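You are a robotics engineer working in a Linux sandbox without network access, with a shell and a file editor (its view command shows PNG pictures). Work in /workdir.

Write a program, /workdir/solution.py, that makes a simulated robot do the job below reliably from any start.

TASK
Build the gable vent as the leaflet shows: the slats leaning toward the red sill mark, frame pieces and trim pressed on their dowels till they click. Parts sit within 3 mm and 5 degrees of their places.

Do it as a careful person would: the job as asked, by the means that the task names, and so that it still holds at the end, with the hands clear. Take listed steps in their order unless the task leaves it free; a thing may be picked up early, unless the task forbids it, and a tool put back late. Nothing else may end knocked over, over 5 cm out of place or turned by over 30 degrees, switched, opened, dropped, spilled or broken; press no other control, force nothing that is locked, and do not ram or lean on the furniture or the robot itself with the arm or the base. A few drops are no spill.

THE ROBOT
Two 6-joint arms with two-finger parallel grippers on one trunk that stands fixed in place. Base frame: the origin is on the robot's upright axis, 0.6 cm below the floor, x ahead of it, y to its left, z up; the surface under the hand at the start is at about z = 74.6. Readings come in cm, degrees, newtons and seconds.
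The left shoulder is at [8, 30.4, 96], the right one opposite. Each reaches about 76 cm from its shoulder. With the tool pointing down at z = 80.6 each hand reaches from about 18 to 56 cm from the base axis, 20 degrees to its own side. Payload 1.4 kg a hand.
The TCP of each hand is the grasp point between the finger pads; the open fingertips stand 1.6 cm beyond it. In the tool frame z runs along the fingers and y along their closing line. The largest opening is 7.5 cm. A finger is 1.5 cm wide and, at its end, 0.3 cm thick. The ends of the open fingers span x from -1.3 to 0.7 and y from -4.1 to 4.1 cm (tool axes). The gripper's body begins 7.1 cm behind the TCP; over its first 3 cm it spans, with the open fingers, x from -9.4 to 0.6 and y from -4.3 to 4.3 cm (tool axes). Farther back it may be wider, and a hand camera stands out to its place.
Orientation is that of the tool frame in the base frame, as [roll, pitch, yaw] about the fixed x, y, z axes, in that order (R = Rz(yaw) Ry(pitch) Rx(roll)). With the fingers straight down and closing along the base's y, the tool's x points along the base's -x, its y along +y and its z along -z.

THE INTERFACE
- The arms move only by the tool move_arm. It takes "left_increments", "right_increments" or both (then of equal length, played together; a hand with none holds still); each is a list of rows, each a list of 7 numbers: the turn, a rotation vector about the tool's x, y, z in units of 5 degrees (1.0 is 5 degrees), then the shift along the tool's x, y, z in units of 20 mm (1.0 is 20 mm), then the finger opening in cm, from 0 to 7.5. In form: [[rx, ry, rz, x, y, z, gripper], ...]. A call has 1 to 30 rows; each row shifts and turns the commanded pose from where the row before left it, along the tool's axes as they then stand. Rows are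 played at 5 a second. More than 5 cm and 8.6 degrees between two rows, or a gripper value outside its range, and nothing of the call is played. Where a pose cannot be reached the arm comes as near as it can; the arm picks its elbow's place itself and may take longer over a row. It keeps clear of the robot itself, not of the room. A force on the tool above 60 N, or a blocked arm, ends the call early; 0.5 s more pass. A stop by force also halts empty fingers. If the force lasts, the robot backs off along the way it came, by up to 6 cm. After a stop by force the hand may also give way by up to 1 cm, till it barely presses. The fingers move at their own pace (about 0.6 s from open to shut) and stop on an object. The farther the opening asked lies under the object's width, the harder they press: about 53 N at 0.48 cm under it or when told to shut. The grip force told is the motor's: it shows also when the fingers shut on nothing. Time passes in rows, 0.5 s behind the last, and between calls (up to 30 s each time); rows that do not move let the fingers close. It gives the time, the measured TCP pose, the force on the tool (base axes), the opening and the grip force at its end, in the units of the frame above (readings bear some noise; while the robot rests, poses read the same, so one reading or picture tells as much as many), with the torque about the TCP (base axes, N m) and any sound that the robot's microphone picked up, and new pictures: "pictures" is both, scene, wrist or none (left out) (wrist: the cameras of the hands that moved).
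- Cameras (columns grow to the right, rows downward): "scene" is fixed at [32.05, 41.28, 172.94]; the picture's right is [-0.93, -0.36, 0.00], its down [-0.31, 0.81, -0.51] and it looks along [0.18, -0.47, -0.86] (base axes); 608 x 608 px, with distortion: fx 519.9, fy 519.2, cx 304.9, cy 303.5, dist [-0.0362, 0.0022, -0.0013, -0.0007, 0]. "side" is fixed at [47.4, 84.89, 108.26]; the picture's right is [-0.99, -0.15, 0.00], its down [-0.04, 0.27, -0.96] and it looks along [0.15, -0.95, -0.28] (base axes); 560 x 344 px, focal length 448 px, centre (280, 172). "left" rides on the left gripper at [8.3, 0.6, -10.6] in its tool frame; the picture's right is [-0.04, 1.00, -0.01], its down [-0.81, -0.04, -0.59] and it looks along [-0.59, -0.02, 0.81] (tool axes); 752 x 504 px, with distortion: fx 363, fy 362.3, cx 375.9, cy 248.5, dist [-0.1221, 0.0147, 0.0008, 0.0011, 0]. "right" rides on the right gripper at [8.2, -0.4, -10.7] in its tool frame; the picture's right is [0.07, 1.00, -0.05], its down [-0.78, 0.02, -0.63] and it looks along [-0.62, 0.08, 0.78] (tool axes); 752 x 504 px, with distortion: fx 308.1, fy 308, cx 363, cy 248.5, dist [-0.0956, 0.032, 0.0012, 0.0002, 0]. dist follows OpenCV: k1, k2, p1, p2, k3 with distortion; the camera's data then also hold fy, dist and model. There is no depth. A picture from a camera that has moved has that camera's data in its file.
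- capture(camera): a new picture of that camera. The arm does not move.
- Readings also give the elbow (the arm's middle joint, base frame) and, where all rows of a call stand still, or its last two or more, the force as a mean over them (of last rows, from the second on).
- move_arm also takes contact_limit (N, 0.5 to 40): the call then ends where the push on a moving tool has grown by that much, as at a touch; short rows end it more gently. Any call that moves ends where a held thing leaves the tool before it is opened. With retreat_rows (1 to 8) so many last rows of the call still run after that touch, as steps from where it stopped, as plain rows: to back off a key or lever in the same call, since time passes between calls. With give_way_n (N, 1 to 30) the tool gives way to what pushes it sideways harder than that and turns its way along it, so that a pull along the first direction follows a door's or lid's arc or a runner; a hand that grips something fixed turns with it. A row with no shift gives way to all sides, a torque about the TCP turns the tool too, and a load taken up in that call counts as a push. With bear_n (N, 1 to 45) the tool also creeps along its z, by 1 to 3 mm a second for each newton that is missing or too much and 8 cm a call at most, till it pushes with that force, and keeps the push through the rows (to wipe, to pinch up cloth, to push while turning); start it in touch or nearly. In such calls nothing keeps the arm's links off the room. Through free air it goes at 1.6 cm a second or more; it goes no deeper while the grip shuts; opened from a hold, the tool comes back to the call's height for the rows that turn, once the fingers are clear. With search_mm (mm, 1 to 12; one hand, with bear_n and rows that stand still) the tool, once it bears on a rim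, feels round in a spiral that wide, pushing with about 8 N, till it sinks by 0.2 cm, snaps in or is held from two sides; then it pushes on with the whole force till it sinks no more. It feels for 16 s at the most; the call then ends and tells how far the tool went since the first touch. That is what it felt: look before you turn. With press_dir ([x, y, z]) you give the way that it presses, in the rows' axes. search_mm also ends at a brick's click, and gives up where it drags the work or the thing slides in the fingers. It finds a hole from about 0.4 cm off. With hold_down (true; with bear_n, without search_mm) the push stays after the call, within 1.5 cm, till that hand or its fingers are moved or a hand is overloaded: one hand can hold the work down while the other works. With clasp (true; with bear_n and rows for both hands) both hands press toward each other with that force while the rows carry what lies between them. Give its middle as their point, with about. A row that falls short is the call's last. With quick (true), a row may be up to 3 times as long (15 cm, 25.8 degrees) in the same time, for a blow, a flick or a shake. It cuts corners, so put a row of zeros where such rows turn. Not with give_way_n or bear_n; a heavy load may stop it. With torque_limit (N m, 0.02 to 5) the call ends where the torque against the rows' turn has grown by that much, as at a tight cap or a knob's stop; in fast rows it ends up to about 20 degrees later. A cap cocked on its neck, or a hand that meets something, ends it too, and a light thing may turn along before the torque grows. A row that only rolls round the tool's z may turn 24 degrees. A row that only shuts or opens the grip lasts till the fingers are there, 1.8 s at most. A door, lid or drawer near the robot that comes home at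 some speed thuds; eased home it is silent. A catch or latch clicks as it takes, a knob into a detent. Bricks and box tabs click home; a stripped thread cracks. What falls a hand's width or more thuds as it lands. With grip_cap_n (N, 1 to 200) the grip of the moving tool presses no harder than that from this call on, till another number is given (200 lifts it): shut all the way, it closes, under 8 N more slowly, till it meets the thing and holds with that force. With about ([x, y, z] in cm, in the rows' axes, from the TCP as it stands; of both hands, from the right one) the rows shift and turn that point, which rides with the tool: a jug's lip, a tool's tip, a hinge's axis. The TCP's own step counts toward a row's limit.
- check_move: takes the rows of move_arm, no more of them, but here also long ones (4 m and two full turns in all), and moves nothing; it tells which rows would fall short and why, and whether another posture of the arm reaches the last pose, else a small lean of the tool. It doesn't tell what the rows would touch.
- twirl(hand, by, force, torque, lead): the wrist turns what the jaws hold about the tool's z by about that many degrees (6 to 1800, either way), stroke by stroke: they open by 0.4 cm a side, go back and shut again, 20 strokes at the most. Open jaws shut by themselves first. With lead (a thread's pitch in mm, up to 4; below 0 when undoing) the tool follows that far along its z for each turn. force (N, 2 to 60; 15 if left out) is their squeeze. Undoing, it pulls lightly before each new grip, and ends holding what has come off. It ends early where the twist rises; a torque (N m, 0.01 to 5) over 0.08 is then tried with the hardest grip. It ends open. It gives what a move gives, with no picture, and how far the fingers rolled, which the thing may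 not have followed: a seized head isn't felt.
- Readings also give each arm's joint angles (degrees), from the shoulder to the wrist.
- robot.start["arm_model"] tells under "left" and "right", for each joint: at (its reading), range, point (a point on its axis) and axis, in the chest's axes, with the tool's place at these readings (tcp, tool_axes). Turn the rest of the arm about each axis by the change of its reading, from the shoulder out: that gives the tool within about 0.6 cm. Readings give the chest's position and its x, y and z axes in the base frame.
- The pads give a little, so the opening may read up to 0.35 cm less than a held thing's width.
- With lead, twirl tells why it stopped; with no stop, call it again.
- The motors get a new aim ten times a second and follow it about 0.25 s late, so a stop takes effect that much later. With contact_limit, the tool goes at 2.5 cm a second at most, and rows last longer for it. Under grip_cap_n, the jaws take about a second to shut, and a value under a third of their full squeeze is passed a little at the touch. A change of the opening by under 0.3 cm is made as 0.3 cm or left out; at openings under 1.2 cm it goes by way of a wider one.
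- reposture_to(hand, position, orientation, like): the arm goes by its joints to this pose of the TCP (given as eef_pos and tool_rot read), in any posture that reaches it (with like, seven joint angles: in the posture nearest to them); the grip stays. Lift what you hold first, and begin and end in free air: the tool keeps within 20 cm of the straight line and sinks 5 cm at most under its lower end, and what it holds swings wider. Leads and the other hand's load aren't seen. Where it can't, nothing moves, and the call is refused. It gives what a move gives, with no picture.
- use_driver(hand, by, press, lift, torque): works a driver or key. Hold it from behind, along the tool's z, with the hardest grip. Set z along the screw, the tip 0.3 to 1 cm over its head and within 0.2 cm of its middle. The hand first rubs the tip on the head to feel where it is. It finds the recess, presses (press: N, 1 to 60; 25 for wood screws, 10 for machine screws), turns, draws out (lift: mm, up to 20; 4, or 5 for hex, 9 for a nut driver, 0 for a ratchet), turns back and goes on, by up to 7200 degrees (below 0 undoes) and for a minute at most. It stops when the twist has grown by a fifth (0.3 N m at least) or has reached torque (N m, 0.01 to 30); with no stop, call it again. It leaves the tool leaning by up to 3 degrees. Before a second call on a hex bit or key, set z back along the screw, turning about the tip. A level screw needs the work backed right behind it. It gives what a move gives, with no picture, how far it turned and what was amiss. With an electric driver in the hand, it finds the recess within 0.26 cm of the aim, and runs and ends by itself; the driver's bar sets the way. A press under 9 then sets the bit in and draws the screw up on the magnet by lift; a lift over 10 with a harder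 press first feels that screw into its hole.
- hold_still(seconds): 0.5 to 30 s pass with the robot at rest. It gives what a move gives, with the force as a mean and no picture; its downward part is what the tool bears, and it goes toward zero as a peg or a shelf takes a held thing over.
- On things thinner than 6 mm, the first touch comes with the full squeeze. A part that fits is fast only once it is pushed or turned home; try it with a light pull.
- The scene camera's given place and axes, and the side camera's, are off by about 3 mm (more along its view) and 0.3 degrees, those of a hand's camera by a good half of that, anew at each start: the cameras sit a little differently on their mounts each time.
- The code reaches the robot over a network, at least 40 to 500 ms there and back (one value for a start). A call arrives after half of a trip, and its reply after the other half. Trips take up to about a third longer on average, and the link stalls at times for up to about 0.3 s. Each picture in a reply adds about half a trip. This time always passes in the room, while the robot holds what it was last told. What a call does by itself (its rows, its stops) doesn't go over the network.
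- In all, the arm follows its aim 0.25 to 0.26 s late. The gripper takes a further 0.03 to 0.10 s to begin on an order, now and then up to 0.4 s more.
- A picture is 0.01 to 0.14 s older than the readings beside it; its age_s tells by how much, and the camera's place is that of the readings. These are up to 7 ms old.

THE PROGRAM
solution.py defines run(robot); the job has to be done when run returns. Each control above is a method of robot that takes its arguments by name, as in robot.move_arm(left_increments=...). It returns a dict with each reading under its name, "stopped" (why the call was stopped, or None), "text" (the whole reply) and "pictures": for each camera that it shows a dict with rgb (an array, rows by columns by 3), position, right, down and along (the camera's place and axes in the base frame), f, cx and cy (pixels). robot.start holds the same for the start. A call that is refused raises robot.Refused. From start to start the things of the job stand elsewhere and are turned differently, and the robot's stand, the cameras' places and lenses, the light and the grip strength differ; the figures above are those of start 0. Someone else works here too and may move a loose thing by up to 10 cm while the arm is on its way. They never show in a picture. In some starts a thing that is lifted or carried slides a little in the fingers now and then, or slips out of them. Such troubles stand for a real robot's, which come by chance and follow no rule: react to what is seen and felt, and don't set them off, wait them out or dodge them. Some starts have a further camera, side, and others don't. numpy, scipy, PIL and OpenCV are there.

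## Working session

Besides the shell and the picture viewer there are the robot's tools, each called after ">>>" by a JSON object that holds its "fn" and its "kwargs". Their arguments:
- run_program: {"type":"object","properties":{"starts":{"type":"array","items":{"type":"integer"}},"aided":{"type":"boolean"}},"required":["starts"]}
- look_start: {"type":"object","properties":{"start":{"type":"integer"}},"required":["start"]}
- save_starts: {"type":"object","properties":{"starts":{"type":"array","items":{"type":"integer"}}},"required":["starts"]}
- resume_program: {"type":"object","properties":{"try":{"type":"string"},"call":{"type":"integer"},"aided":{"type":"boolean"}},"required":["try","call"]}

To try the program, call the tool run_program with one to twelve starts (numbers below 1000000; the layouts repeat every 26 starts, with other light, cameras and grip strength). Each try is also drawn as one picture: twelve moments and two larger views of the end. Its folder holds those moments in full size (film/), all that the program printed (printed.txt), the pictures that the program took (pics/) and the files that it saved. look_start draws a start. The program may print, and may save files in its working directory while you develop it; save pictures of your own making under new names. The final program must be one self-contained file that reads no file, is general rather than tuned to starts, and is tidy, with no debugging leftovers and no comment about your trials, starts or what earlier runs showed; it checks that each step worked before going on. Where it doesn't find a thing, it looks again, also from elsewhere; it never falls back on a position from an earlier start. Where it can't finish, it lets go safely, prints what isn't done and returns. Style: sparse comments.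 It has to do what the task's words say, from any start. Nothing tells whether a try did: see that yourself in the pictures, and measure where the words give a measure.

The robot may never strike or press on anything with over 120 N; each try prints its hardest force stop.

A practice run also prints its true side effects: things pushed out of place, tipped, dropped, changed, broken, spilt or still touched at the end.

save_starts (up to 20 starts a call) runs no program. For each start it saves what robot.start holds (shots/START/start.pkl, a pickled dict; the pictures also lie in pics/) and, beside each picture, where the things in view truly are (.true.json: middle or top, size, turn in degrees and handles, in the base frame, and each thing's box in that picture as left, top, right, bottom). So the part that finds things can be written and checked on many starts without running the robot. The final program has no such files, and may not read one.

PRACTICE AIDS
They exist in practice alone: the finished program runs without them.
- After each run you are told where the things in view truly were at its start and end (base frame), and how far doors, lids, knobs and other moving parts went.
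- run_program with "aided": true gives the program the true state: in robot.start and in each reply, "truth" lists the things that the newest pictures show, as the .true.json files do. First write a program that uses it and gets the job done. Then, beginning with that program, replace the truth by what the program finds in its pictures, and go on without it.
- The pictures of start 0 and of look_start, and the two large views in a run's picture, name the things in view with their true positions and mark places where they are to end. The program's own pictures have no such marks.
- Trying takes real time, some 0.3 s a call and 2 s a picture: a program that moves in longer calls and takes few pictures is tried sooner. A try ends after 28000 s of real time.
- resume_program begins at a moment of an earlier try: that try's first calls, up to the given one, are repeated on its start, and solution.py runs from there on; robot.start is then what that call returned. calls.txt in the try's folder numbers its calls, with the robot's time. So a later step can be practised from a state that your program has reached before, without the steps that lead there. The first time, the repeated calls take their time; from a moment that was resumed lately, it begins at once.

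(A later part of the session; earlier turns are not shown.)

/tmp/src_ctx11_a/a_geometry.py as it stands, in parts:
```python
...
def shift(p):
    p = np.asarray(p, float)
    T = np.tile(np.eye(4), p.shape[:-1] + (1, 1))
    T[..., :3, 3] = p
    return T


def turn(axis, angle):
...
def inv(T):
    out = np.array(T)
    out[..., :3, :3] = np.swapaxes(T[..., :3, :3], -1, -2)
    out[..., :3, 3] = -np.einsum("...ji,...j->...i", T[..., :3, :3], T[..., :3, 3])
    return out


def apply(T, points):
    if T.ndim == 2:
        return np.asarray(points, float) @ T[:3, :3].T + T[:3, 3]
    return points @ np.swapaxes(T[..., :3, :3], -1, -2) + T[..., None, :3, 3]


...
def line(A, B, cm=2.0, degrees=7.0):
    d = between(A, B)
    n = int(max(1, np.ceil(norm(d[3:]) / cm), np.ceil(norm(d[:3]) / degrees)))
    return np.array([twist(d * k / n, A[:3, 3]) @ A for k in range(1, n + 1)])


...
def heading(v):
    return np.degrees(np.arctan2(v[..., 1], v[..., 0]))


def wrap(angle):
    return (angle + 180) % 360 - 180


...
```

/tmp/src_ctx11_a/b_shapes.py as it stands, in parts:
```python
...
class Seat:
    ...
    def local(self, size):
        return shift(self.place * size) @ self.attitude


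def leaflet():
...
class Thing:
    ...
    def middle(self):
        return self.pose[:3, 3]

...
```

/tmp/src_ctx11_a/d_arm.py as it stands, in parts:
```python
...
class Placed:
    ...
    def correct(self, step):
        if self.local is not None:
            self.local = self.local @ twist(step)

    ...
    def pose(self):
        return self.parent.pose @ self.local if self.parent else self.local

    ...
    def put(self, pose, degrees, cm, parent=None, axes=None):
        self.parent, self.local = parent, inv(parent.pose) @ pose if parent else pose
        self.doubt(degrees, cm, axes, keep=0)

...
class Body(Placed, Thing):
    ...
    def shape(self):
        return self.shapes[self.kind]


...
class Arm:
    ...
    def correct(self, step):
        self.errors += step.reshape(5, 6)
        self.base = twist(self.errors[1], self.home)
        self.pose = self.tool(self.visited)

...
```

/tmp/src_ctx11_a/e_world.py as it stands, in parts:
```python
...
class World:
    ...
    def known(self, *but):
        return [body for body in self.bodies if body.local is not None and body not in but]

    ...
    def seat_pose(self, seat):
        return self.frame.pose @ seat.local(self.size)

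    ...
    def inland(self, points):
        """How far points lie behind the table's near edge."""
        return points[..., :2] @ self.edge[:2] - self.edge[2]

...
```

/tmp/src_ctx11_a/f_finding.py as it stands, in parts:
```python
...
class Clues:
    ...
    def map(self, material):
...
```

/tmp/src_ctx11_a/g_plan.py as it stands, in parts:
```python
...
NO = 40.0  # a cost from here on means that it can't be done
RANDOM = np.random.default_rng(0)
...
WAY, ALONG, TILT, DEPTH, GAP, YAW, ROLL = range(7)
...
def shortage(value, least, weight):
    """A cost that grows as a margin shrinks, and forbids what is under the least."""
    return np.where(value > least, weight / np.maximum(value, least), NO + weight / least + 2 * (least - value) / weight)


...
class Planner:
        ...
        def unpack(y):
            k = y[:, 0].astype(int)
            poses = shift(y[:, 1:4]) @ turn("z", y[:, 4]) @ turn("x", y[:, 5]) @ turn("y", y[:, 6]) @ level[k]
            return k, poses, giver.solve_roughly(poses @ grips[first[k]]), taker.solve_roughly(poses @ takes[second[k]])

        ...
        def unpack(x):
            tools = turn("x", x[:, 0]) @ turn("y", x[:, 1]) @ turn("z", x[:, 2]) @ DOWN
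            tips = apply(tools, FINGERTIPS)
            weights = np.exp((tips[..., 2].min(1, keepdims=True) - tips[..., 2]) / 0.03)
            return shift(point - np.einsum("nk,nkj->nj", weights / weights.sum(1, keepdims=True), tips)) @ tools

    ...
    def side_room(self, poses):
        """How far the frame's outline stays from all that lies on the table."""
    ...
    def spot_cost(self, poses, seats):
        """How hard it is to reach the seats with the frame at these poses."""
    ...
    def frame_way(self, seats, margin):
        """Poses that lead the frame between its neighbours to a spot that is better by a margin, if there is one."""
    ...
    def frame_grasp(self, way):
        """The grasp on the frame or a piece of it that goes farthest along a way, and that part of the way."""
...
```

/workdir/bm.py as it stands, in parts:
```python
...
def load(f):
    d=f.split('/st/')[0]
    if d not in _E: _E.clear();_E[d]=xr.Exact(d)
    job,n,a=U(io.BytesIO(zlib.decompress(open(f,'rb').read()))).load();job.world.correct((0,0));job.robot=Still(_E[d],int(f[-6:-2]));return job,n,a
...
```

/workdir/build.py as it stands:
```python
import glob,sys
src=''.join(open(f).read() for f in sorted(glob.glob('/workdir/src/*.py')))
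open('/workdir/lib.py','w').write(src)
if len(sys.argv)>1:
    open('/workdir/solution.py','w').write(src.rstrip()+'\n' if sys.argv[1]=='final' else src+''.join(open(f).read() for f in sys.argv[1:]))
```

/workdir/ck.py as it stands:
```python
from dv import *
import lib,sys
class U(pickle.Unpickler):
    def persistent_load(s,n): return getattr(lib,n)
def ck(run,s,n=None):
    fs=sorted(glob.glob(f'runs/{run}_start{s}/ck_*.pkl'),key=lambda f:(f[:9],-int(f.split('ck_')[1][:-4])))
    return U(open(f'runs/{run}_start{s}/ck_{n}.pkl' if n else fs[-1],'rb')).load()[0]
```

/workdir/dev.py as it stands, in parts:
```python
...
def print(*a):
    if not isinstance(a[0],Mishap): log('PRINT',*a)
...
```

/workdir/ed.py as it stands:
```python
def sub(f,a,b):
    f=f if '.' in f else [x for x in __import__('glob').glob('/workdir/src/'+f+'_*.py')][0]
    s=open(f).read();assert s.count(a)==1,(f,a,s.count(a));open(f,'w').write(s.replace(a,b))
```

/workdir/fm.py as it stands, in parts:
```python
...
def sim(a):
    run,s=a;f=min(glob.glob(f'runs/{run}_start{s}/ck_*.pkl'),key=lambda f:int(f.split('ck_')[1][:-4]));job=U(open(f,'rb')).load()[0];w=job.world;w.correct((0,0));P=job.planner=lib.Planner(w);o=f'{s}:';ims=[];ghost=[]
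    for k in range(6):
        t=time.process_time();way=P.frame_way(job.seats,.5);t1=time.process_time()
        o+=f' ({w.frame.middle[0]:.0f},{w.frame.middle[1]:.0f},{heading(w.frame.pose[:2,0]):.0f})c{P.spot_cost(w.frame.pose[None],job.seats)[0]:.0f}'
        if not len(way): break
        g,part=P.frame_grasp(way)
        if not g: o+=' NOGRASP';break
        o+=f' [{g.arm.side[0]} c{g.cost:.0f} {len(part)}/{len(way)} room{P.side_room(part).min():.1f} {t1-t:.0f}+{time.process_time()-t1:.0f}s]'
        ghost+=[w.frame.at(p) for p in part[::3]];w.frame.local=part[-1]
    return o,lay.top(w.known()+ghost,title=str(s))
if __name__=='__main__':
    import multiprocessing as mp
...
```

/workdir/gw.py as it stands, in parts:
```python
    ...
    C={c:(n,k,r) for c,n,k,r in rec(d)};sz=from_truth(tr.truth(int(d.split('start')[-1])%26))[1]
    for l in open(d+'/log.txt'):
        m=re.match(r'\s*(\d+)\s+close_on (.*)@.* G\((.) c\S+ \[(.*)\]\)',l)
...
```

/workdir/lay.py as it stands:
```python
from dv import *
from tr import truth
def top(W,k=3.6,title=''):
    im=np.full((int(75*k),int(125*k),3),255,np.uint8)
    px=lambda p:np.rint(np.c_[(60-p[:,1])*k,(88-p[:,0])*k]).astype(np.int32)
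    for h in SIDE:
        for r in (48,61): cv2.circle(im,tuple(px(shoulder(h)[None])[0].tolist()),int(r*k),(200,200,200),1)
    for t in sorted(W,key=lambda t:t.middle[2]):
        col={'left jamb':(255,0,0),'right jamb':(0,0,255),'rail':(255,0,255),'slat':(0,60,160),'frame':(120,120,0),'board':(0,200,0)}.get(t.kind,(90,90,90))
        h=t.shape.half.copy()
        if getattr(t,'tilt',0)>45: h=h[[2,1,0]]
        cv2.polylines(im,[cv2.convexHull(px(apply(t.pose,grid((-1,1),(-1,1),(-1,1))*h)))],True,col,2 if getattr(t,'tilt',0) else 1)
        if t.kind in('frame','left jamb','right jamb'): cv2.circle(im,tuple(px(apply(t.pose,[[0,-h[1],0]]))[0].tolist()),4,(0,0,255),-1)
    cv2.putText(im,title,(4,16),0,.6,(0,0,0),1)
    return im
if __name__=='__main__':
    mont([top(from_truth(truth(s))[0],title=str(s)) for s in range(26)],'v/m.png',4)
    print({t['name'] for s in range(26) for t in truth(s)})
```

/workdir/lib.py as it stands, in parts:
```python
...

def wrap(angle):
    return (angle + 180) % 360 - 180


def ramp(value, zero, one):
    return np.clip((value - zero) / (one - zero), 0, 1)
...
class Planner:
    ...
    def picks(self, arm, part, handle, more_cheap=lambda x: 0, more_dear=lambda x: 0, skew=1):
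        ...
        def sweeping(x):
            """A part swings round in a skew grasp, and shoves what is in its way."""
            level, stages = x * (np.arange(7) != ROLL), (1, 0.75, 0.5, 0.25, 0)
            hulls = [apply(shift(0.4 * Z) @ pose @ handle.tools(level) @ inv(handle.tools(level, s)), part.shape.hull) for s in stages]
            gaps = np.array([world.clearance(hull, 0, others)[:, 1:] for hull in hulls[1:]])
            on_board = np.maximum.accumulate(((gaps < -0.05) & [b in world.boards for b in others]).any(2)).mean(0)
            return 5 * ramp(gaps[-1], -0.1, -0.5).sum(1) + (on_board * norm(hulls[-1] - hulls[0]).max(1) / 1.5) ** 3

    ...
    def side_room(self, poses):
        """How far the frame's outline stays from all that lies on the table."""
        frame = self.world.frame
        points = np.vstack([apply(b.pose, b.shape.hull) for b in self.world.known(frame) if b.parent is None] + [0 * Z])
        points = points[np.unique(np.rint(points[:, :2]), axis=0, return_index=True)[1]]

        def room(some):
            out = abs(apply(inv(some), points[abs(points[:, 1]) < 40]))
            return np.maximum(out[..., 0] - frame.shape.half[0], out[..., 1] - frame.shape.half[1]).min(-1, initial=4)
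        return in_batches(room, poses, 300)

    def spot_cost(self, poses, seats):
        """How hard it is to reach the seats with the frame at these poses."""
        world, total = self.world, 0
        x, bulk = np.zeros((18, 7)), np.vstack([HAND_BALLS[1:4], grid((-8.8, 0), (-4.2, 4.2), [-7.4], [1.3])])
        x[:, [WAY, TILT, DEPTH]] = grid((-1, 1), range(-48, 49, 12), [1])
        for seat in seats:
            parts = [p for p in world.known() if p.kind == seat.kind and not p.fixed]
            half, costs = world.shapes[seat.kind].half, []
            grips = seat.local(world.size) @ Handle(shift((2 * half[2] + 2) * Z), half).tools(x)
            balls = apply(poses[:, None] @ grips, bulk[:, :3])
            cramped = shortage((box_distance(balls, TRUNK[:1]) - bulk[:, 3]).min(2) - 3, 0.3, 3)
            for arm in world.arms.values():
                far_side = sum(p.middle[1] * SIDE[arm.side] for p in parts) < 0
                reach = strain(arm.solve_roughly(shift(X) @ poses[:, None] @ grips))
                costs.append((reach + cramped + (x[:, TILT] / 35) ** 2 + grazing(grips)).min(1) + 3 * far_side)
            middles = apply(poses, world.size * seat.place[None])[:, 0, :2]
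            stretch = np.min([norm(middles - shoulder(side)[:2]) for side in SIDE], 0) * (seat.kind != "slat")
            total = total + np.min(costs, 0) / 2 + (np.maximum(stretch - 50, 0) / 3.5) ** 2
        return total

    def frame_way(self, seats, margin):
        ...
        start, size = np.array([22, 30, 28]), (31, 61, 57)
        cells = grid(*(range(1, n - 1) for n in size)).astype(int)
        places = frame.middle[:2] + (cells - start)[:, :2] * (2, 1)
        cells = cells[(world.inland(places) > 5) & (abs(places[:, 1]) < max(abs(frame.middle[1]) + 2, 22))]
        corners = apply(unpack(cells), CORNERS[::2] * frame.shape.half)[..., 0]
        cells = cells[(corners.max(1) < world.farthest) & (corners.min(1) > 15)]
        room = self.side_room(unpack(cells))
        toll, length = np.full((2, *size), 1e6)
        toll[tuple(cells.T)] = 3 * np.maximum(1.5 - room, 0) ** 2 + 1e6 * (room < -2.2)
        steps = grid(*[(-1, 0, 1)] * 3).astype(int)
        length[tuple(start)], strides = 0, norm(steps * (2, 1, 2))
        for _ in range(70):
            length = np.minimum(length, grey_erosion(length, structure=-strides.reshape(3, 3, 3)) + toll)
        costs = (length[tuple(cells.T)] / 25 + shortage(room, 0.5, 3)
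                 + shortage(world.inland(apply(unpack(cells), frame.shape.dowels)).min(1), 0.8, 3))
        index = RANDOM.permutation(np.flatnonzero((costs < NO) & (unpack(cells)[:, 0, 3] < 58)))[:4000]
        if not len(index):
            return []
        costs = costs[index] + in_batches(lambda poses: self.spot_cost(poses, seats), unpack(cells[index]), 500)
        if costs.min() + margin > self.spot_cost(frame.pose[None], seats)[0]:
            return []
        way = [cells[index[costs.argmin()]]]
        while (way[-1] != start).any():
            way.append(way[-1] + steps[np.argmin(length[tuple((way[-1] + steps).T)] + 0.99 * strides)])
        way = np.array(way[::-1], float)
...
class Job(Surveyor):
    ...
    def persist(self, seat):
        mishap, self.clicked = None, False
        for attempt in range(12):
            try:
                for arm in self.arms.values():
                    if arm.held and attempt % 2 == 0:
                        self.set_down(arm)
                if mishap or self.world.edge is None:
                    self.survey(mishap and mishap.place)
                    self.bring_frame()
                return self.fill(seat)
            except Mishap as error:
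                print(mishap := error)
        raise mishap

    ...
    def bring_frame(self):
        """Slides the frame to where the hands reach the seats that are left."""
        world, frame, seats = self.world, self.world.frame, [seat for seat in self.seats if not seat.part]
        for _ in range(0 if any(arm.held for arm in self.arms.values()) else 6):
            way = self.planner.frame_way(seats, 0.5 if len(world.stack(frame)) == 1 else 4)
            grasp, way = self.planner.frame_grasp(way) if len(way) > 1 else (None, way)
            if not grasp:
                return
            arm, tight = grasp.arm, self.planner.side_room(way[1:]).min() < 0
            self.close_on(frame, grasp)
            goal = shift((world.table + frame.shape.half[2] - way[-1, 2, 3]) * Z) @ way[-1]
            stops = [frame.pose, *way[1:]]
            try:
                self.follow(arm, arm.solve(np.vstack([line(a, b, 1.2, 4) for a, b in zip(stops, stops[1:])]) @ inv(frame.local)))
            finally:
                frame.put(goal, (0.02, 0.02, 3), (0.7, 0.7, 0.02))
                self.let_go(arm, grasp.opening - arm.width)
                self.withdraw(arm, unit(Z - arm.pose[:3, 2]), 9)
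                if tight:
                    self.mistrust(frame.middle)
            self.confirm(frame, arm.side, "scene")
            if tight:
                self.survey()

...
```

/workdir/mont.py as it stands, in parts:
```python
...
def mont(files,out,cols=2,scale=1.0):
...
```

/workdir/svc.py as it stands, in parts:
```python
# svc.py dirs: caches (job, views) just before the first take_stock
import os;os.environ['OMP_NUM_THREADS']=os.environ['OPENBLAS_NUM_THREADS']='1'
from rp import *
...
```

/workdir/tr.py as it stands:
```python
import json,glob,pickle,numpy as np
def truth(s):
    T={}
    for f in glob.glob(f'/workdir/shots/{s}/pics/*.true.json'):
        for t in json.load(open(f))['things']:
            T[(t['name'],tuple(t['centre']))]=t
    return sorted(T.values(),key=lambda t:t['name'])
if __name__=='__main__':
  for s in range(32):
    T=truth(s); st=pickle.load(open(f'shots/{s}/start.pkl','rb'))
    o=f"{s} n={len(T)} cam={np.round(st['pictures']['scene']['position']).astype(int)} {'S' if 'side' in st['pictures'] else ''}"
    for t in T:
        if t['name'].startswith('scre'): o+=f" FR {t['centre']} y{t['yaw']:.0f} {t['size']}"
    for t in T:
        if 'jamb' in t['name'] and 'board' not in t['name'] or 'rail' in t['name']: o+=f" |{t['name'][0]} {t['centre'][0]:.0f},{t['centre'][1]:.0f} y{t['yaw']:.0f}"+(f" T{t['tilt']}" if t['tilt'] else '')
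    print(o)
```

View /workdir/v/m.png

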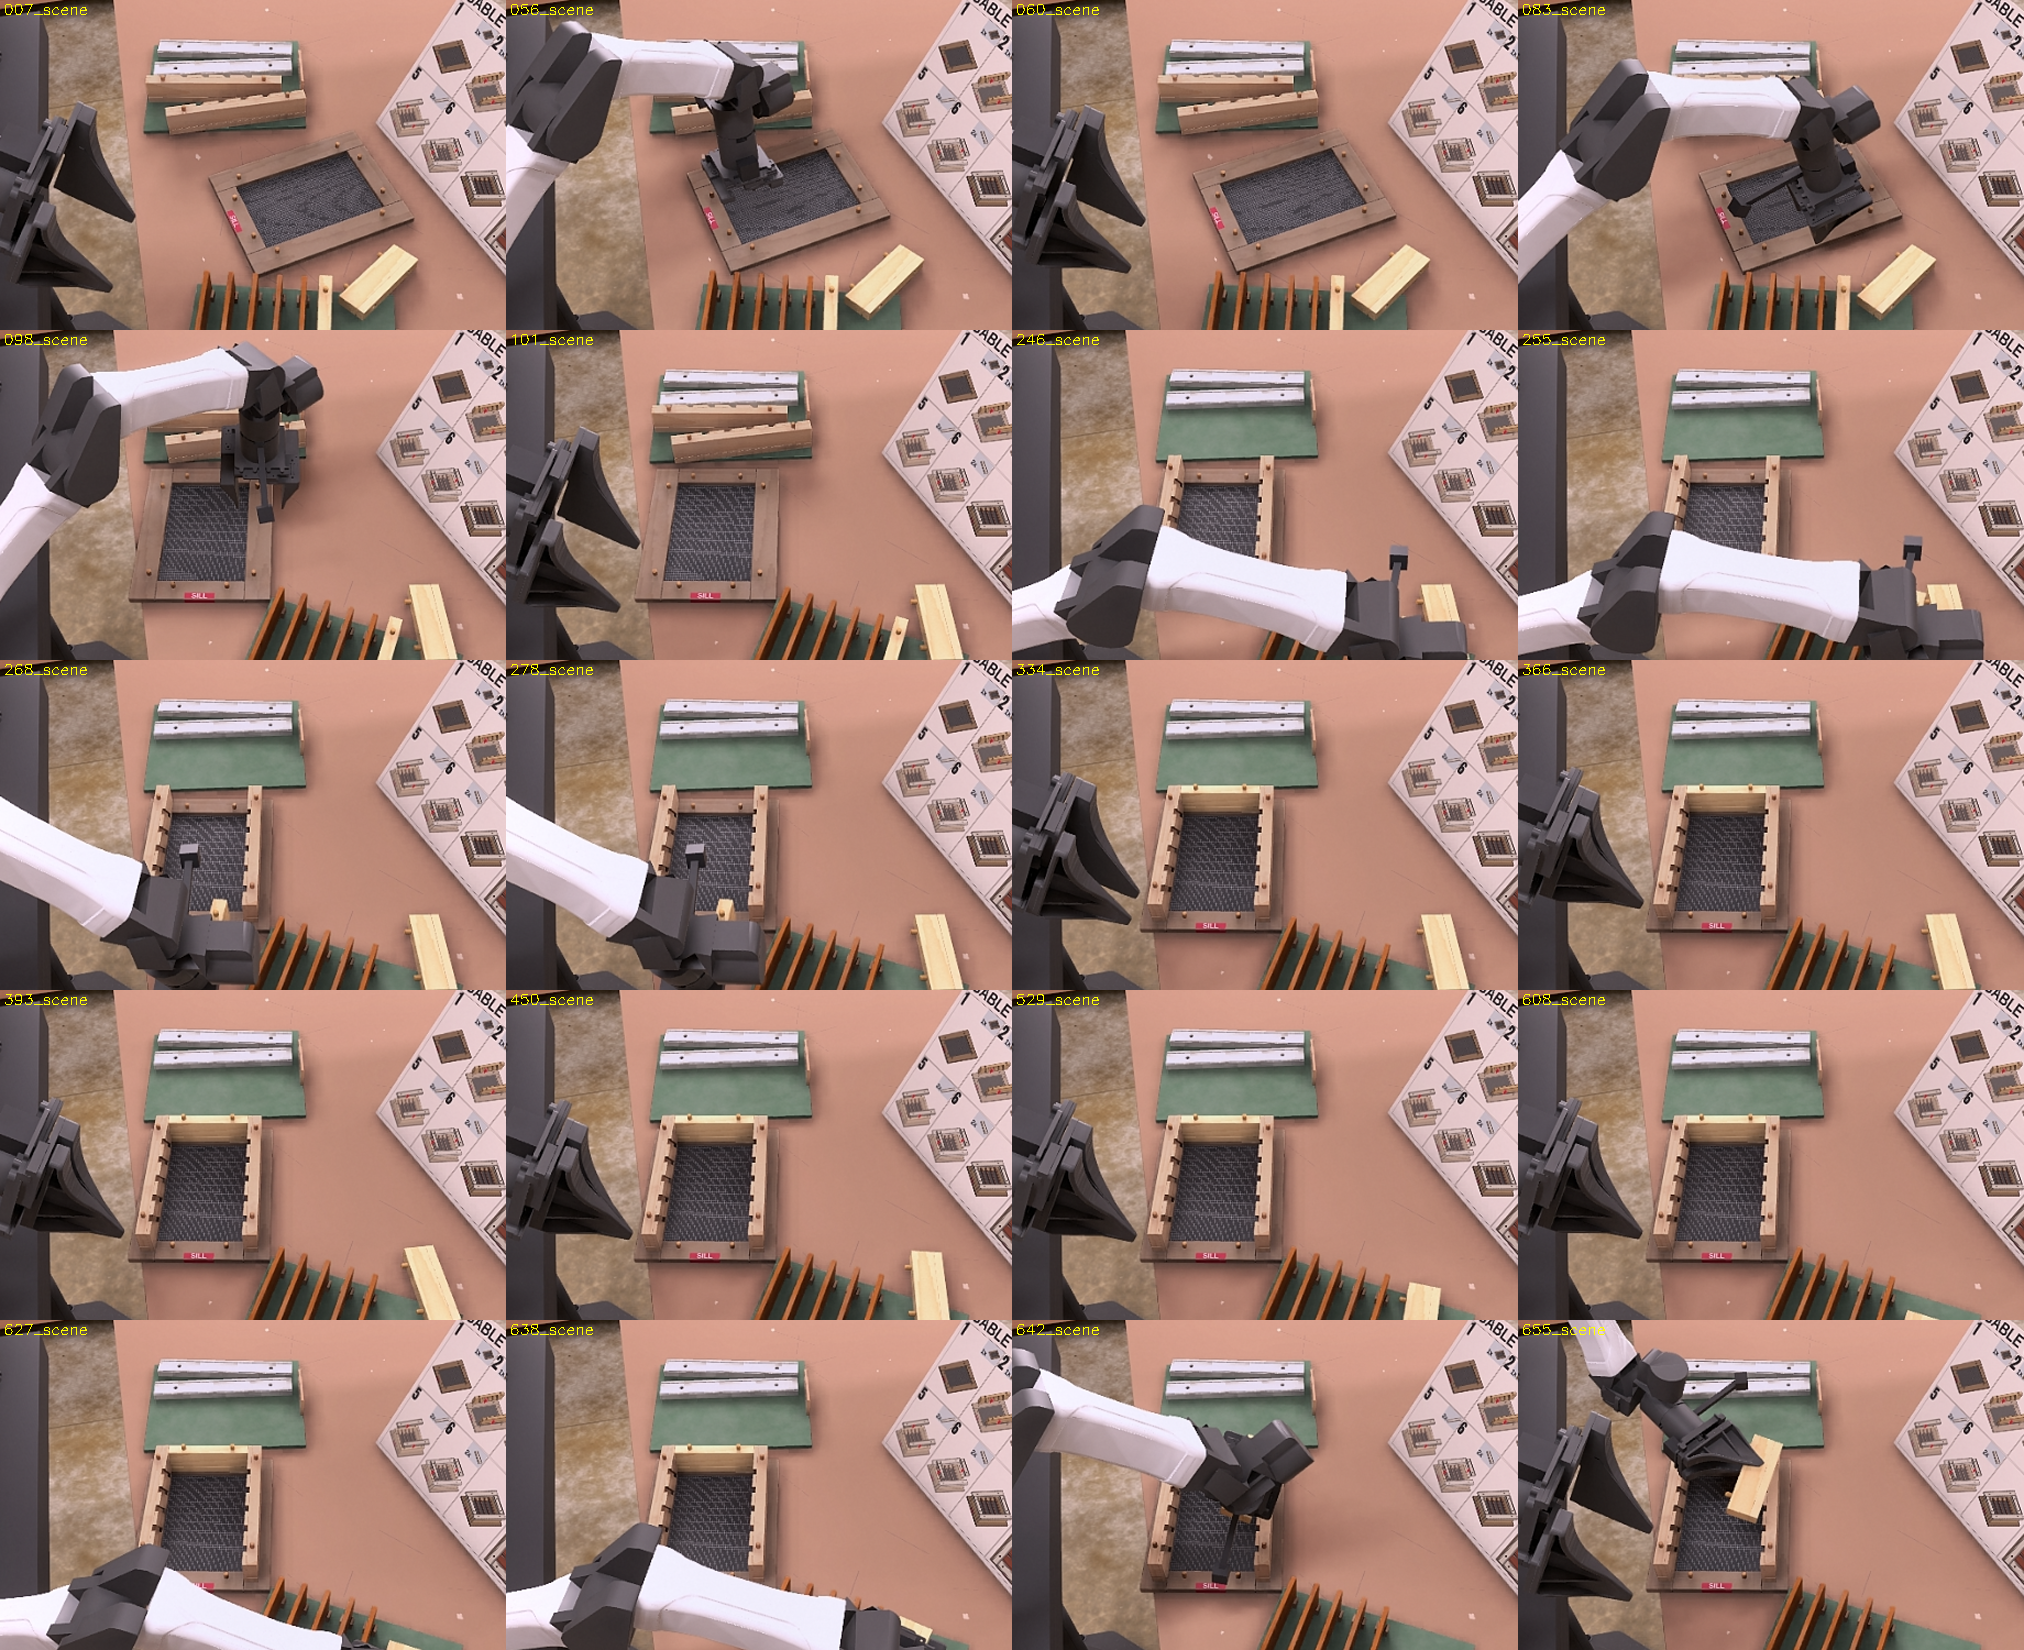

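```bash
cd /workdir && cat fm.py; cat > fw.py <<'E'
# per layout: best spot by allowed overlap
import os;os.environ['OMP_NUM_THREADS']=os.environ['OPENBLAS_NUM_THREADS']='1'
from ck import *
import inspect,textwrap
def surveyed(lay):
    for d in sorted(glob.glob('runs/0*_start*'))[::-1]:
        if int(d.split('start')[1])%26==lay and os.path.exists(d+'/log.txt'):
            for l in open(d+'/log.txt'):
                if 'CHECKPOINT surveyed' in l:
                    job=U(open(f'{d}/ck_{int(l.split()[0])}.pkl','rb')).load()[0];job.world.correct((0,0));job.planner=lib.Planner(job.world);return job
def sim(lay):
    job=surveyed(lay);w,P=job.world,job.planner;src=textwrap.dedent(inspect.getsource(lib.Planner.frame_way));f=w.frame
    o=f'{lay:2d} ({f.middle[0]:.0f},{f.middle[1]:.0f},{lib.heading(f.pose[:2,0]):.0f})'
    for lim in (-2.2,-.8,.3):
        g=dict(vars(lib));exec(src.replace('room < -2.2',f'room < min({lim}, self.side_room(frame.pose[None])[0] - 0.3)'),g);way=g['frame_way'](P,job.seats,.5)
        if not len(way): o+=' | none';continue
        T=way[-1];per=[2*P.spot_cost(T[None],[s])[0] for s in job.seats]
        o+=f' | ({T[0,3]:.0f},{T[1,3]:.0f},{lib.heading(T[:2,0]):.0f}) room {P.side_room(way[1:]).min():.1f} c{sum(per)/2:.0f} max{max(per):.0f}'
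        if P.side_room(way[1:]).min()>.3: break
    return o
if __name__=='__main__':
    import multiprocessing as mp
    for r in mp.Pool(2).imap(sim,map(int,sys.argv[1:]) if sys.argv[1:] else range(26)): print(r,flush=True)
E
python3 build.py; timeout 570 python3 fw.py
```

```text
from ck import *
import lay
def sim(a):
    run,s=a;f=min(glob.glob(f'runs/{run}_start{s}/ck_*.pkl'),key=lambda f:int(f.split('ck_')[1][:-4]));job=U(open(f,'rb')).load()[0];w=job.world;w.correct((0,0));P=job.planner=lib.Planner(w);o=f'{s}:';ims=[];ghost=[]
    for k in range(6):
        t=time.process_time();way=P.frame_way(job.seats,.5);t1=time.process_time()
        o+=f' ({w.frame.middle[0]:.0f},{w.frame.middle[1]:.0f},{heading(w.frame.pose[:2,0]):.0f})c{P.spot_cost(w.frame.pose[None],job.seats)[0]:.0f}'
        if not len(way): break
        g,part=P.frame_grasp(way)
        if not g: o+=' NOGRASP';break
        o+=f' [{g.arm.side[0]} c{g.cost:.0f} {len(part)}/{len(way)} room{P.side_room(part).min():.1f} {t1-t:.0f}+{time.process_time()-t1:.0f}s]'
        ghost+=[w.frame.at(p) for p in part[::3]];w.frame.local=part[-1]
    return o,lay.top(w.known()+ghost,title=str(s))
if __name__=='__main__':
    import multiprocessing as mp
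    R=mp.Pool(2).map(sim,[(sys.argv[1],s) for s in sys.argv[2:]]);print('\n'.join(r[0] for r in R));mont([r[1] for r in R],'v/m.png',4)
 0 (59,-16,-95) | (39,-10,-12) room 0.8 c11 max3
 1 (57,1,-88) | (41,-2,-13) room 1.0 c11 max3
 2 (50,7,-6) | (40,5,-6) room 1.7 c10 max3
 3 (52,-11,-169) | (42,-9,-27) room 0.5 c11 max5
 4 (65,-3,172) | (41,-1,-8) room -0.3 c11 max3 | (41,-1,-8) room -0.3 c11 max3 | (41,-1,172) room 1.8 c19 max5
 5 (60,-7,-79) | (42,-4,-12) room 0.0 c11 max3 | (42,-4,-12) room 0.0 c11 max3 | (44,-5,-117) room 1.9 c14 max4
 6 (53,1,95) | (37,-0,5) room -1.5 c12 max4 | (39,2,95) room 1.6 c47 max53
 7 (64,-13,0) | (42,-12,-7) room 2.0 c13 max4
 8 (59,-10,-97) | (43,-9,-97) room 1.9 c14 max4
 9 (55,1,-87) | (39,-1,-5) room -0.7 c11 max4 | (39,-1,-5) room -0.7 c11 max4 | (43,-2,-110) room 1.3 c15 max5
10 (57,8,-81) | (41,3,-66) room 1.9 c14 max6
11 (63,-4,-68) | (39,-4,-16) room 1.1 c9 max2
12 (57,0,-81) | (37,0,-13) room -0.7 c9 max2 | (37,0,-13) room -0.7 c9 max2 | (41,-1,-81) room 1.6 c17 max7
13 (57,-14,-96) | (43,-11,-103) room 1.8 c13 max4
14 (60,-2,-77) | (42,-4,-107) room 1.5 c15 max5
15 (61,-9,179) | (43,-9,-1) room 0.5 c13 max4
16 (51,-12,-111) | (43,-13,-103) room 3.1 c13 max4
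17 (61,-3,-97) | (43,-4,-97) room 0.9 c17 max6
18 (53,3,-99) | (39,4,-9) room -0.2 c10 max3 | (39,4,-9) room -0.2 c10 max3 | (41,2,-69) room 1.2 c15 max7
19 (50,-4,-107) | (40,-3,-9) room 0.1 c9 max2 | (40,-3,-9) room 0.1 c9 max2 | (40,-3,-114) room 2.1 c13 max4
20 (57,-10,-106) | (43,-10,-98) room 1.7 c14 max4
21 (57,0,-90) | (43,1,-67) room 1.3 c16 max8
22 (54,-1,-91) | (36,-1,-8) room -1.0 c9 max2 | (36,-1,-8) room -0.8 c9 max2 | (42,-2,-113) room 1.4 c15 max5
23 (56,-9,-89) | (40,-6,-6) room 0.2 c11 max3 | (40,-6,-6) room 0.2 c11 max3 | (40,-6,-6) room 0.2 c11 max3
24 (65,-13,-112) | (45,-7,-22) room 1.4 c13 max6
25 (52,-3,-99) | (34,-6,-1) room -0.2 c11 max3 | (34,-6,-1) room -0.2 c11 max3 | (40,-6,-84) room 1.8 c16 max9
```

```bash
cd /workdir && cat > /tmp/e.py <<'E'
from fw import *
import lay
job=surveyed(6);w,P=job.world,job.planner;f=w.frame
for x,y,a in [(x,2,95) for x in (35,37,39,41,43,45)]+[(39,2,80),(39,2,110),(41,2,80),(41,2,110),(39,1,70),(39,1,120)]:
    T=lib.shift((x,y,f.middle[2]))@lib.turn('z',a)
    print(x,y,a,np.round([2*P.spot_cost(T[None],[s])[0] for s in job.seats]),P.side_room(T[None]).round(1),w.inland(apply(T,f.shape.dowels)).min().round(1))
print(w.edge,w.farthest,w.size)
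mont([lay.top(surveyed(k).world.known(),title=str(k)) for k in (6,5,4)],'v/m.png',3)
E
python3 - < /tmp/e.py
```

```text
35 2 95 [2. 1. 1. 2. 4. 3. 5. 6. 8. 2. 1. 2. 2.] [1.8] -2.7
37 2 95 [2. 1. 1. 2. 4. 4. 4. 7. 7. 2. 1. 2. 2.] [2.] -0.7
39 2 95 [ 3.  1.  1.  4.  3.  4.  6.  8. 53.  3.  1.  1.  4.] [1.5] 1.3
41 2 95 [ 3.  1.  1.  7.  4.  4.  6.  8. 56.  3.  1.  1.  7.] [1.3] 3.3
43 2 95 [ 3.  1.  1. 12.  4.  7.  9. 52. 58.  3.  1.  1. 12.] [1.4] 5.3
45 2 95 [ 5.  1.  1. 16.  4.  6.  8. 55. 61.  5.  1.  1. 16.] [1.6] 7.3
39 2 80 [ 2.  1.  1.  8.  5.  6.  9. 48. 50.  2.  1.  2.  8.] [-0.3] 0.7
39 2 110 [ 1.  1.  1.  6.  6.  6.  8. 11. 12.  1.  1.  2.  6.] [-0.8] 0.6
41 2 80 [ 3.  1.  1. 12.  5.  8. 48. 50. 50.  2.  1.  1. 11.] [-0.5] 2.7
41 2 110 [ 2.  1.  1.  7.  6.  7.  9. 12. 51.  2.  1.  1.  7.] [-0.9] 2.6
39 1 70 [ 2.  1.  2.  4.  3.  5.  6.  9. 49.  2.  1.  2.  4.] [-1.1] 0.6
39 1 120 [3. 1. 1. 5. 5. 6. 6. 8. 9. 2. 1. 1. 5.] [-1.1] 0.6
[ 1.    0.07 25.2 ] 75.6330426544386 1.0637350032833246
```

View /workdir/v/m.png

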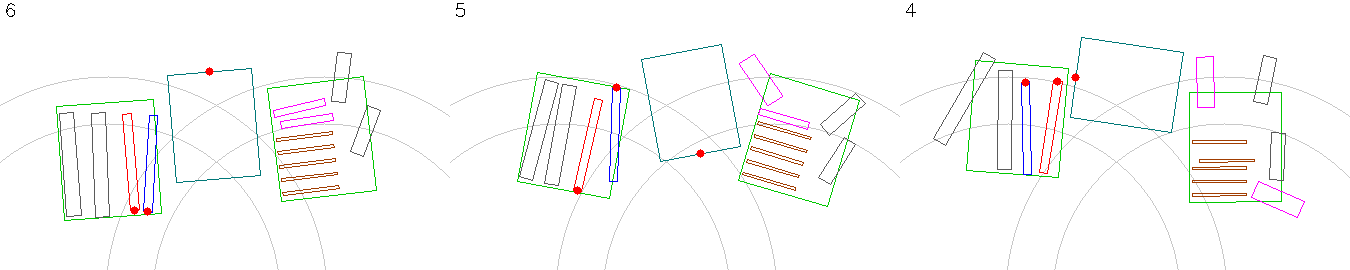

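```bash
cd /workdir && cat > /tmp/e.py <<'E'
from ed import sub
sub('a','''def wrap(angle):
    return (angle + 180) % 360 - 180


''','')
sub('g','''        """How hard it is to reach the seats with the frame at these poses."""
        world, total = self.world, 0
''','''        """How hard it is to fill the seats in turn with the frame at these poses, or to move it on where one is out of reach."""
        world, each = self.world, []
''')
sub('g','''            total = total + np.min(costs, 0) / 2 + (np.maximum(stretch - 50, 0) / 3.5) ** 2
        return total
''','''            backing = world.inland(apply(poses @ seat.local(world.size), world.shapes[seat.kind].holes)).min(1, initial=30)
            each.append((np.min(costs, 0) + shortage(backing, 0.8, 2.5)) / 2 + (np.maximum(stretch - 50, 0) / 3.5) ** 2)
        put_off = np.maximum.accumulate(np.array(each) > NO / 2)
        return np.where(put_off, 4, each).sum(0) + 8 * put_off[-1] + 3 * NO * put_off[0]
''')
sub('g','''3 * np.maximum(1.5 - room, 0) ** 2 + 1e6 * (room < -2.2)''','''np.interp(room, (-2.3, -2.2, 0.3, 0.8, 1.2, 2), (1e6, 200, 100, 25, 4, 0))''')
sub('g','''        costs = (length[tuple(cells.T)] / 25 + shortage(room, 0.5, 3)
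                 + shortage(world.inland(apply(unpack(cells), frame.shape.dowels)).min(1), 0.8, 3))
        index = RANDOM.permutation(np.flatnonzero((costs < NO) & (unpack(cells)[:, 0, 3] < 58)))[:4000]
''','''        costs = length[tuple(cells.T)] / 25 + shortage(room, 0.5, 3)
        index = np.flatnonzero((costs < 2 * NO) & (unpack(cells)[:, 0, 3] < 58))
        index = index[np.argsort(costs[index] * RANDOM.random(len(index)))[:4000]]
''')
sub('g','''        points = points[np.unique(np.rint(points[:, :2]), axis=0, return_index=True)[1]]
''','''        points = points[np.unique(np.rint(1.5 * points[:, :2]), axis=0, return_index=True)[1]]
''')
sub('j','''                if mishap or self.world.edge is None:
''','''                if mishap or self.world.edge is None or self.planner.spot_cost(self.world.frame.pose[None], [seat])[0] > NO:
''')
sub('j','self.planner.side_room(way[1:]).min() < 0\n','self.planner.side_room(way[1:]).min() < 0.7\n')
sub('g','''            level, stages = x * (np.arange(7) != ROLL), (1, 0.75, 0.5, 0.25, 0)
            hulls = [apply(shift(0.4 * Z) @ pose @ handle.tools(level) @ inv(handle.tools(level, s)), part.shape.hull) for s in stages]
''','''            level = x * (np.arange(7) != ROLL)
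            tools = shift(0.4 * Z) @ pose @ handle.tools(level)
            hulls = [apply(tools @ inv(handle.tools(level, left)), part.shape.hull) for left in np.linspace(1, 0, 5)]
''')
E
python3 - < /tmp/e.py; grep -n "wrap" *.py | grep -v "^lib\|^solution\|textwrap" | head -3; python3 build.py
cat > fw.py <<'E'
# per layout: the frame's moves over the whole job
import os;os.environ['OMP_NUM_THREADS']=os.environ['OPENBLAS_NUM_THREADS']='1'
from ck import *
def surveyed(lay,skip=0):
    for d in sorted(glob.glob('runs/0*_start*'))[::-1]:
        if int(d.split('start')[1])%26==lay and os.path.exists(d+'/log.txt'):
            for l in open(d+'/log.txt'):
                if 'CHECKPOINT surveyed' in l and (skip:=skip-1)<0:
                    job=U(open(f'{d}/ck_{int(l.split()[0])}.pkl','rb')).load()[0];job.world.correct((0,0));job.planner=lib.Planner(job.world);return job
def sim(lay):
    job=surveyed(lay%26,lay//26);w,P=job.world,job.planner;f=w.frame;job.seats=lib.leaflet()
    o=f'{lay:2d} ({f.middle[0]:.0f},{f.middle[1]:.0f},{lib.heading(f.pose[:2,0]):.0f})';per=[]
    for k,seat in enumerate(job.seats):
        for _ in range(6 if k==0 or P.spot_cost(f.pose[None],[seat])[0]>40 else 0):
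            way=P.frame_way(job.seats[k:],4 if k else .5)
            if len(way)<2: break
            g,way=P.frame_grasp(way)
            if not g: o+=' NOGRASP';break
            D=np.vstack([lib.line(a,b,.3,1) for a,b in zip(way,way[1:])]);T=f.local=way[-1]
            o+=f' |{k} {g.arm.side[0]}{g.cost:.0f} ({T[0,3]:.0f},{T[1,3]:.0f},{lib.heading(T[:2,0]):.0f}) room {P.side_room(D[:1])[0]:.1f}/{P.side_room(D[min(6,len(D)-1):]).min():.1f}'
        per.append(round(2*P.spot_cost(f.pose[None],[seat])[0]))
        p=next(p for p in w.known() if p.kind==seat.kind and not p.fixed);p.put(w.seat_pose(seat),.1,.1,f);p.fixed=True
    return o+' '+' '.join(map(str,per))
if __name__=='__main__':
    import multiprocessing as mp
    for r in mp.Pool(2).imap(sim,map(int,sys.argv[1:]) if sys.argv[1:] else range(26)): print(r,flush=True)
E
timeout 570 python3 fw.py
```

```text
t4.py:26:            good=(abs(wrap(th+50))<=55)[:,None,None]&(xs<=46)[None,:,None]
tt.py:10:        o=f"{f['centre']} {f['yaw']} {f['tilt']} "+' '.join(f"{apply(F,t['centre'])}{wrap(t['yaw']-f['yaw']):.0f}/{t['tilt']}" for t in r['truth'] if name in t['name'] and norm(apply(F,t['centre']))<16)
 0 (59,-16,-95) |0 r5 (43,-13,-95) room 2.4/2.3 3 4 2 2 1 1 1 2 3 3 4 2 2
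 1 (57,1,-88) |0 r13 (41,-0,10) room 4.0/1.7 2 4 4 1 2 2 2 2 2 2 4 3 1
 2 (50,7,-6) |0 l5 (40,5,-6) room 1.9/2.2 1 1 3 1 2 1 1 1 1 2 1 3 1
 3 (52,-11,-169) |0 r5 (42,-9,-27) room 1.5/0.4 1 5 2 1 1 1 1 1 1 1 5 2 1
 4 (65,-3,172) |0 r9 (41,-1,172) room 1.8/2.1 2 4 2 4 5 5 5 5 5 2 4 2 4
 5 (60,-7,-79) |0 r5 (44,-5,-117) room 1.8/2.1 2 5 4 3 2 2 2 2 2 2 5 4 3
 6 (53,1,95) |0 l5 (39,1,95) room 3.5/2.4 |7 r2 (37,2,95) room 3.3/2.3 |11 l2 (39,1,95) room 2.4/3.3 4 2 3 5 3 4 7 7 7 3 2 3 5
 7 (64,-13,0) |0 r6 (42,-12,-7) room 3.6/2.2 3 4 2 1 1 1 1 1 1 3 4 2 1
 8 (59,-10,-97) |0 r5 (43,-9,-97) room 3.2/2.2 2 4 3 2 1 1 1 2 3 2 4 3 2
 9 (55,1,-87) |0 r5 (43,-2,-110) room 2.8/1.1 2 4 5 2 2 2 2 2 3 2 3 5 2
10 (57,8,-81) |0 l5 (41,3,-66) room 2.7/2.2 2 2 6 2 1 1 1 2 2 2 2 6 2
11 (63,-4,-68) |0 r5 (39,-4,-16) room 2.4/1.9 3 2 2 1 1 1 1 1 1 3 2 2 1
12 (57,0,-81) |0 r5 (41,-1,-81) room 1.7/2.3 2 2 7 2 1 1 2 2 5 2 2 7 2
13 (57,-14,-96) |0 r5 (43,-11,-103) room 2.1/2.2 3 4 2 1 1 1 1 2 3 2 4 2 1
14 (60,-2,-77) |0 r6 (42,-4,-107) room 2.6/1.5 2 4 5 2 1 1 2 2 3 2 4 4 2
15 (61,-9,179) |0 r5 (43,-10,179) room 3.1/2.4 4 4 1 3 3 3 5 5 4 4 4 1 3
16 (51,-12,-111) |0 r5 (43,-13,-103) room 4.0/3.1 3 4 2 1 1 1 1 2 3 3 4 2 1
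17 (61,-3,-97) |0 r7 (43,-4,-97) room 0.2/1.2 2 5 6 3 1 1 1 2 3 2 5 6 3
18 (53,3,-99) |0 l5 (41,2,-69) room 3.2/1.2 2 2 7 3 1 1 2 2 3 2 2 7 3
19 (50,-4,-107) |0 r5 (40,-3,-114) room 3.6/2.1 2 3 2 2 1 2 2 2 4 2 3 2 2
20 (57,-10,-106) |0 r5 (43,-10,-98) room 2.0/1.9 3 4 3 1 1 1 1 2 2 2 4 3 1
21 (57,0,-90) |0 l6 (43,1,-67) room 2.5/1.3 2 2 8 2 1 1 1 2 2 2 2 8 2
22 (54,-1,-91) |0 r5 (42,-2,-113) room 2.3/1.4 2 3 5 2 2 2 2 2 3 2 3 4 2
23 (56,-9,-89) |0 r5 (42,-8,-96) room 2.5/2.4 2 5 3 2 1 1 1 2 5 2 5 3 2
24 (65,-13,-112) |0 r9 (45,-7,-22) room 1.7/1.7 2 6 2 1 1 1 1 1 1 2 6 2 1
25 (52,-3,-99) |0 r5 (40,-6,-84) room 1.4/1.8 2 3 4 2 1 1 2 2 9 2 3 3 2
```

```bash
cd /workdir && ./pv 039 135 6 1.2 330,310,608,520 s:334-627
```

```text
12 (504, 2004, 3)
```

View /workdir/v/m.png

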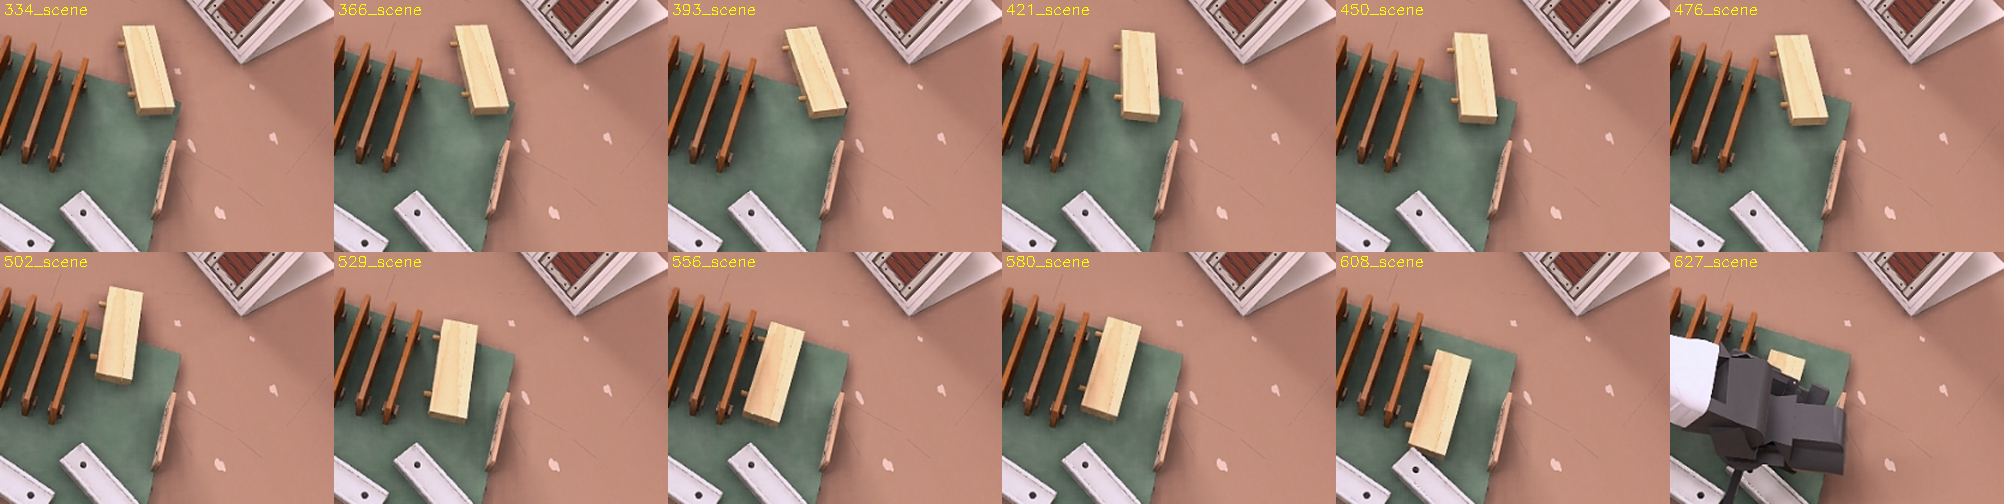

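View /workdir/v/m.png

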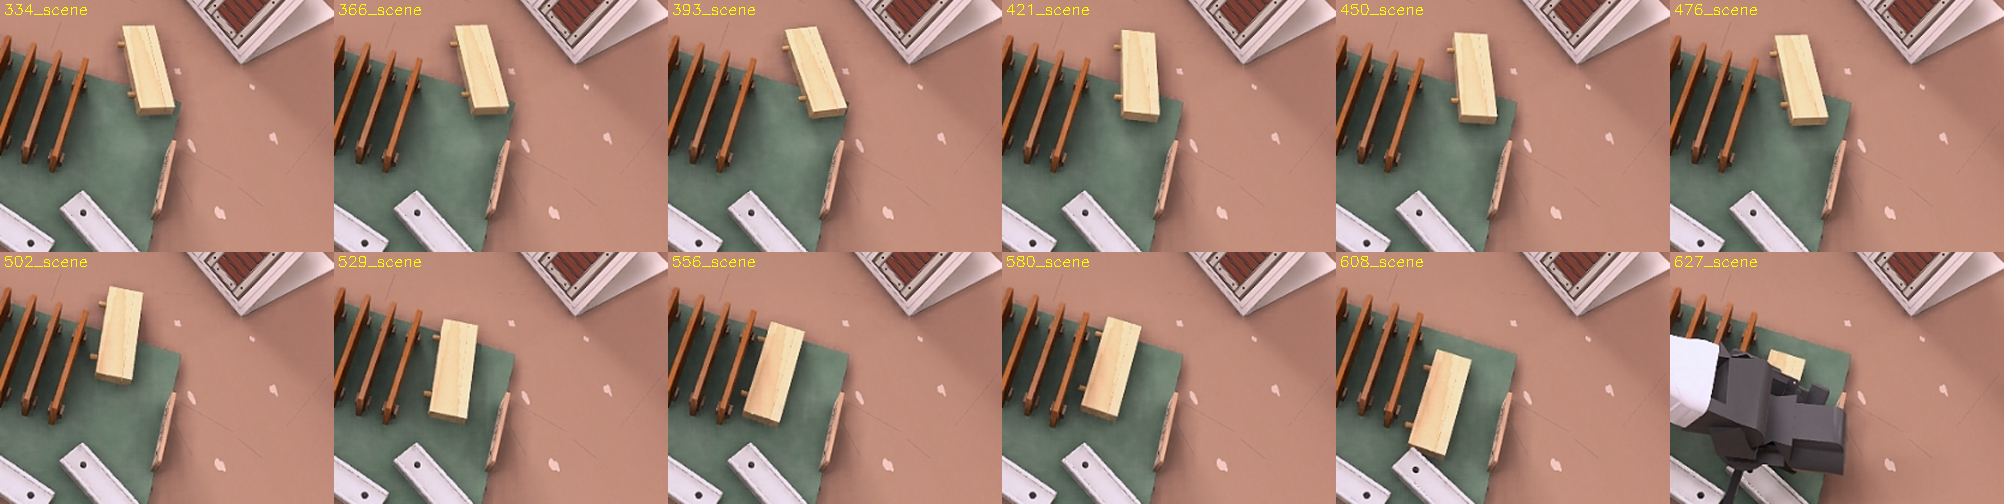

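```bash
cd /workdir && sed -i 's/;w.frame.local=P.frame_way(lib.leaflet(),.5)\[-1\]//; s/    if mv: part.local/    if mv: w.frame.local=P.frame_way(lib.leaflet(),.5)[-1];part.local/' dr.py; timeout 570 python3 dr.py
```

```text
105 [grasp 70] [-2.9  0.9] press 5 20s [grasp 24]
79 [grasp 70] [-3.   0.1] press 5 19s [grasp 28]
rail [grasp None] [-11.8  -2.1] press 6 25s [grasp 13]
trim [grasp 58] [-5.6  2.1] press 5 18s [grasp 14]
long [grasp 29]
jamb [grasp 21]
```

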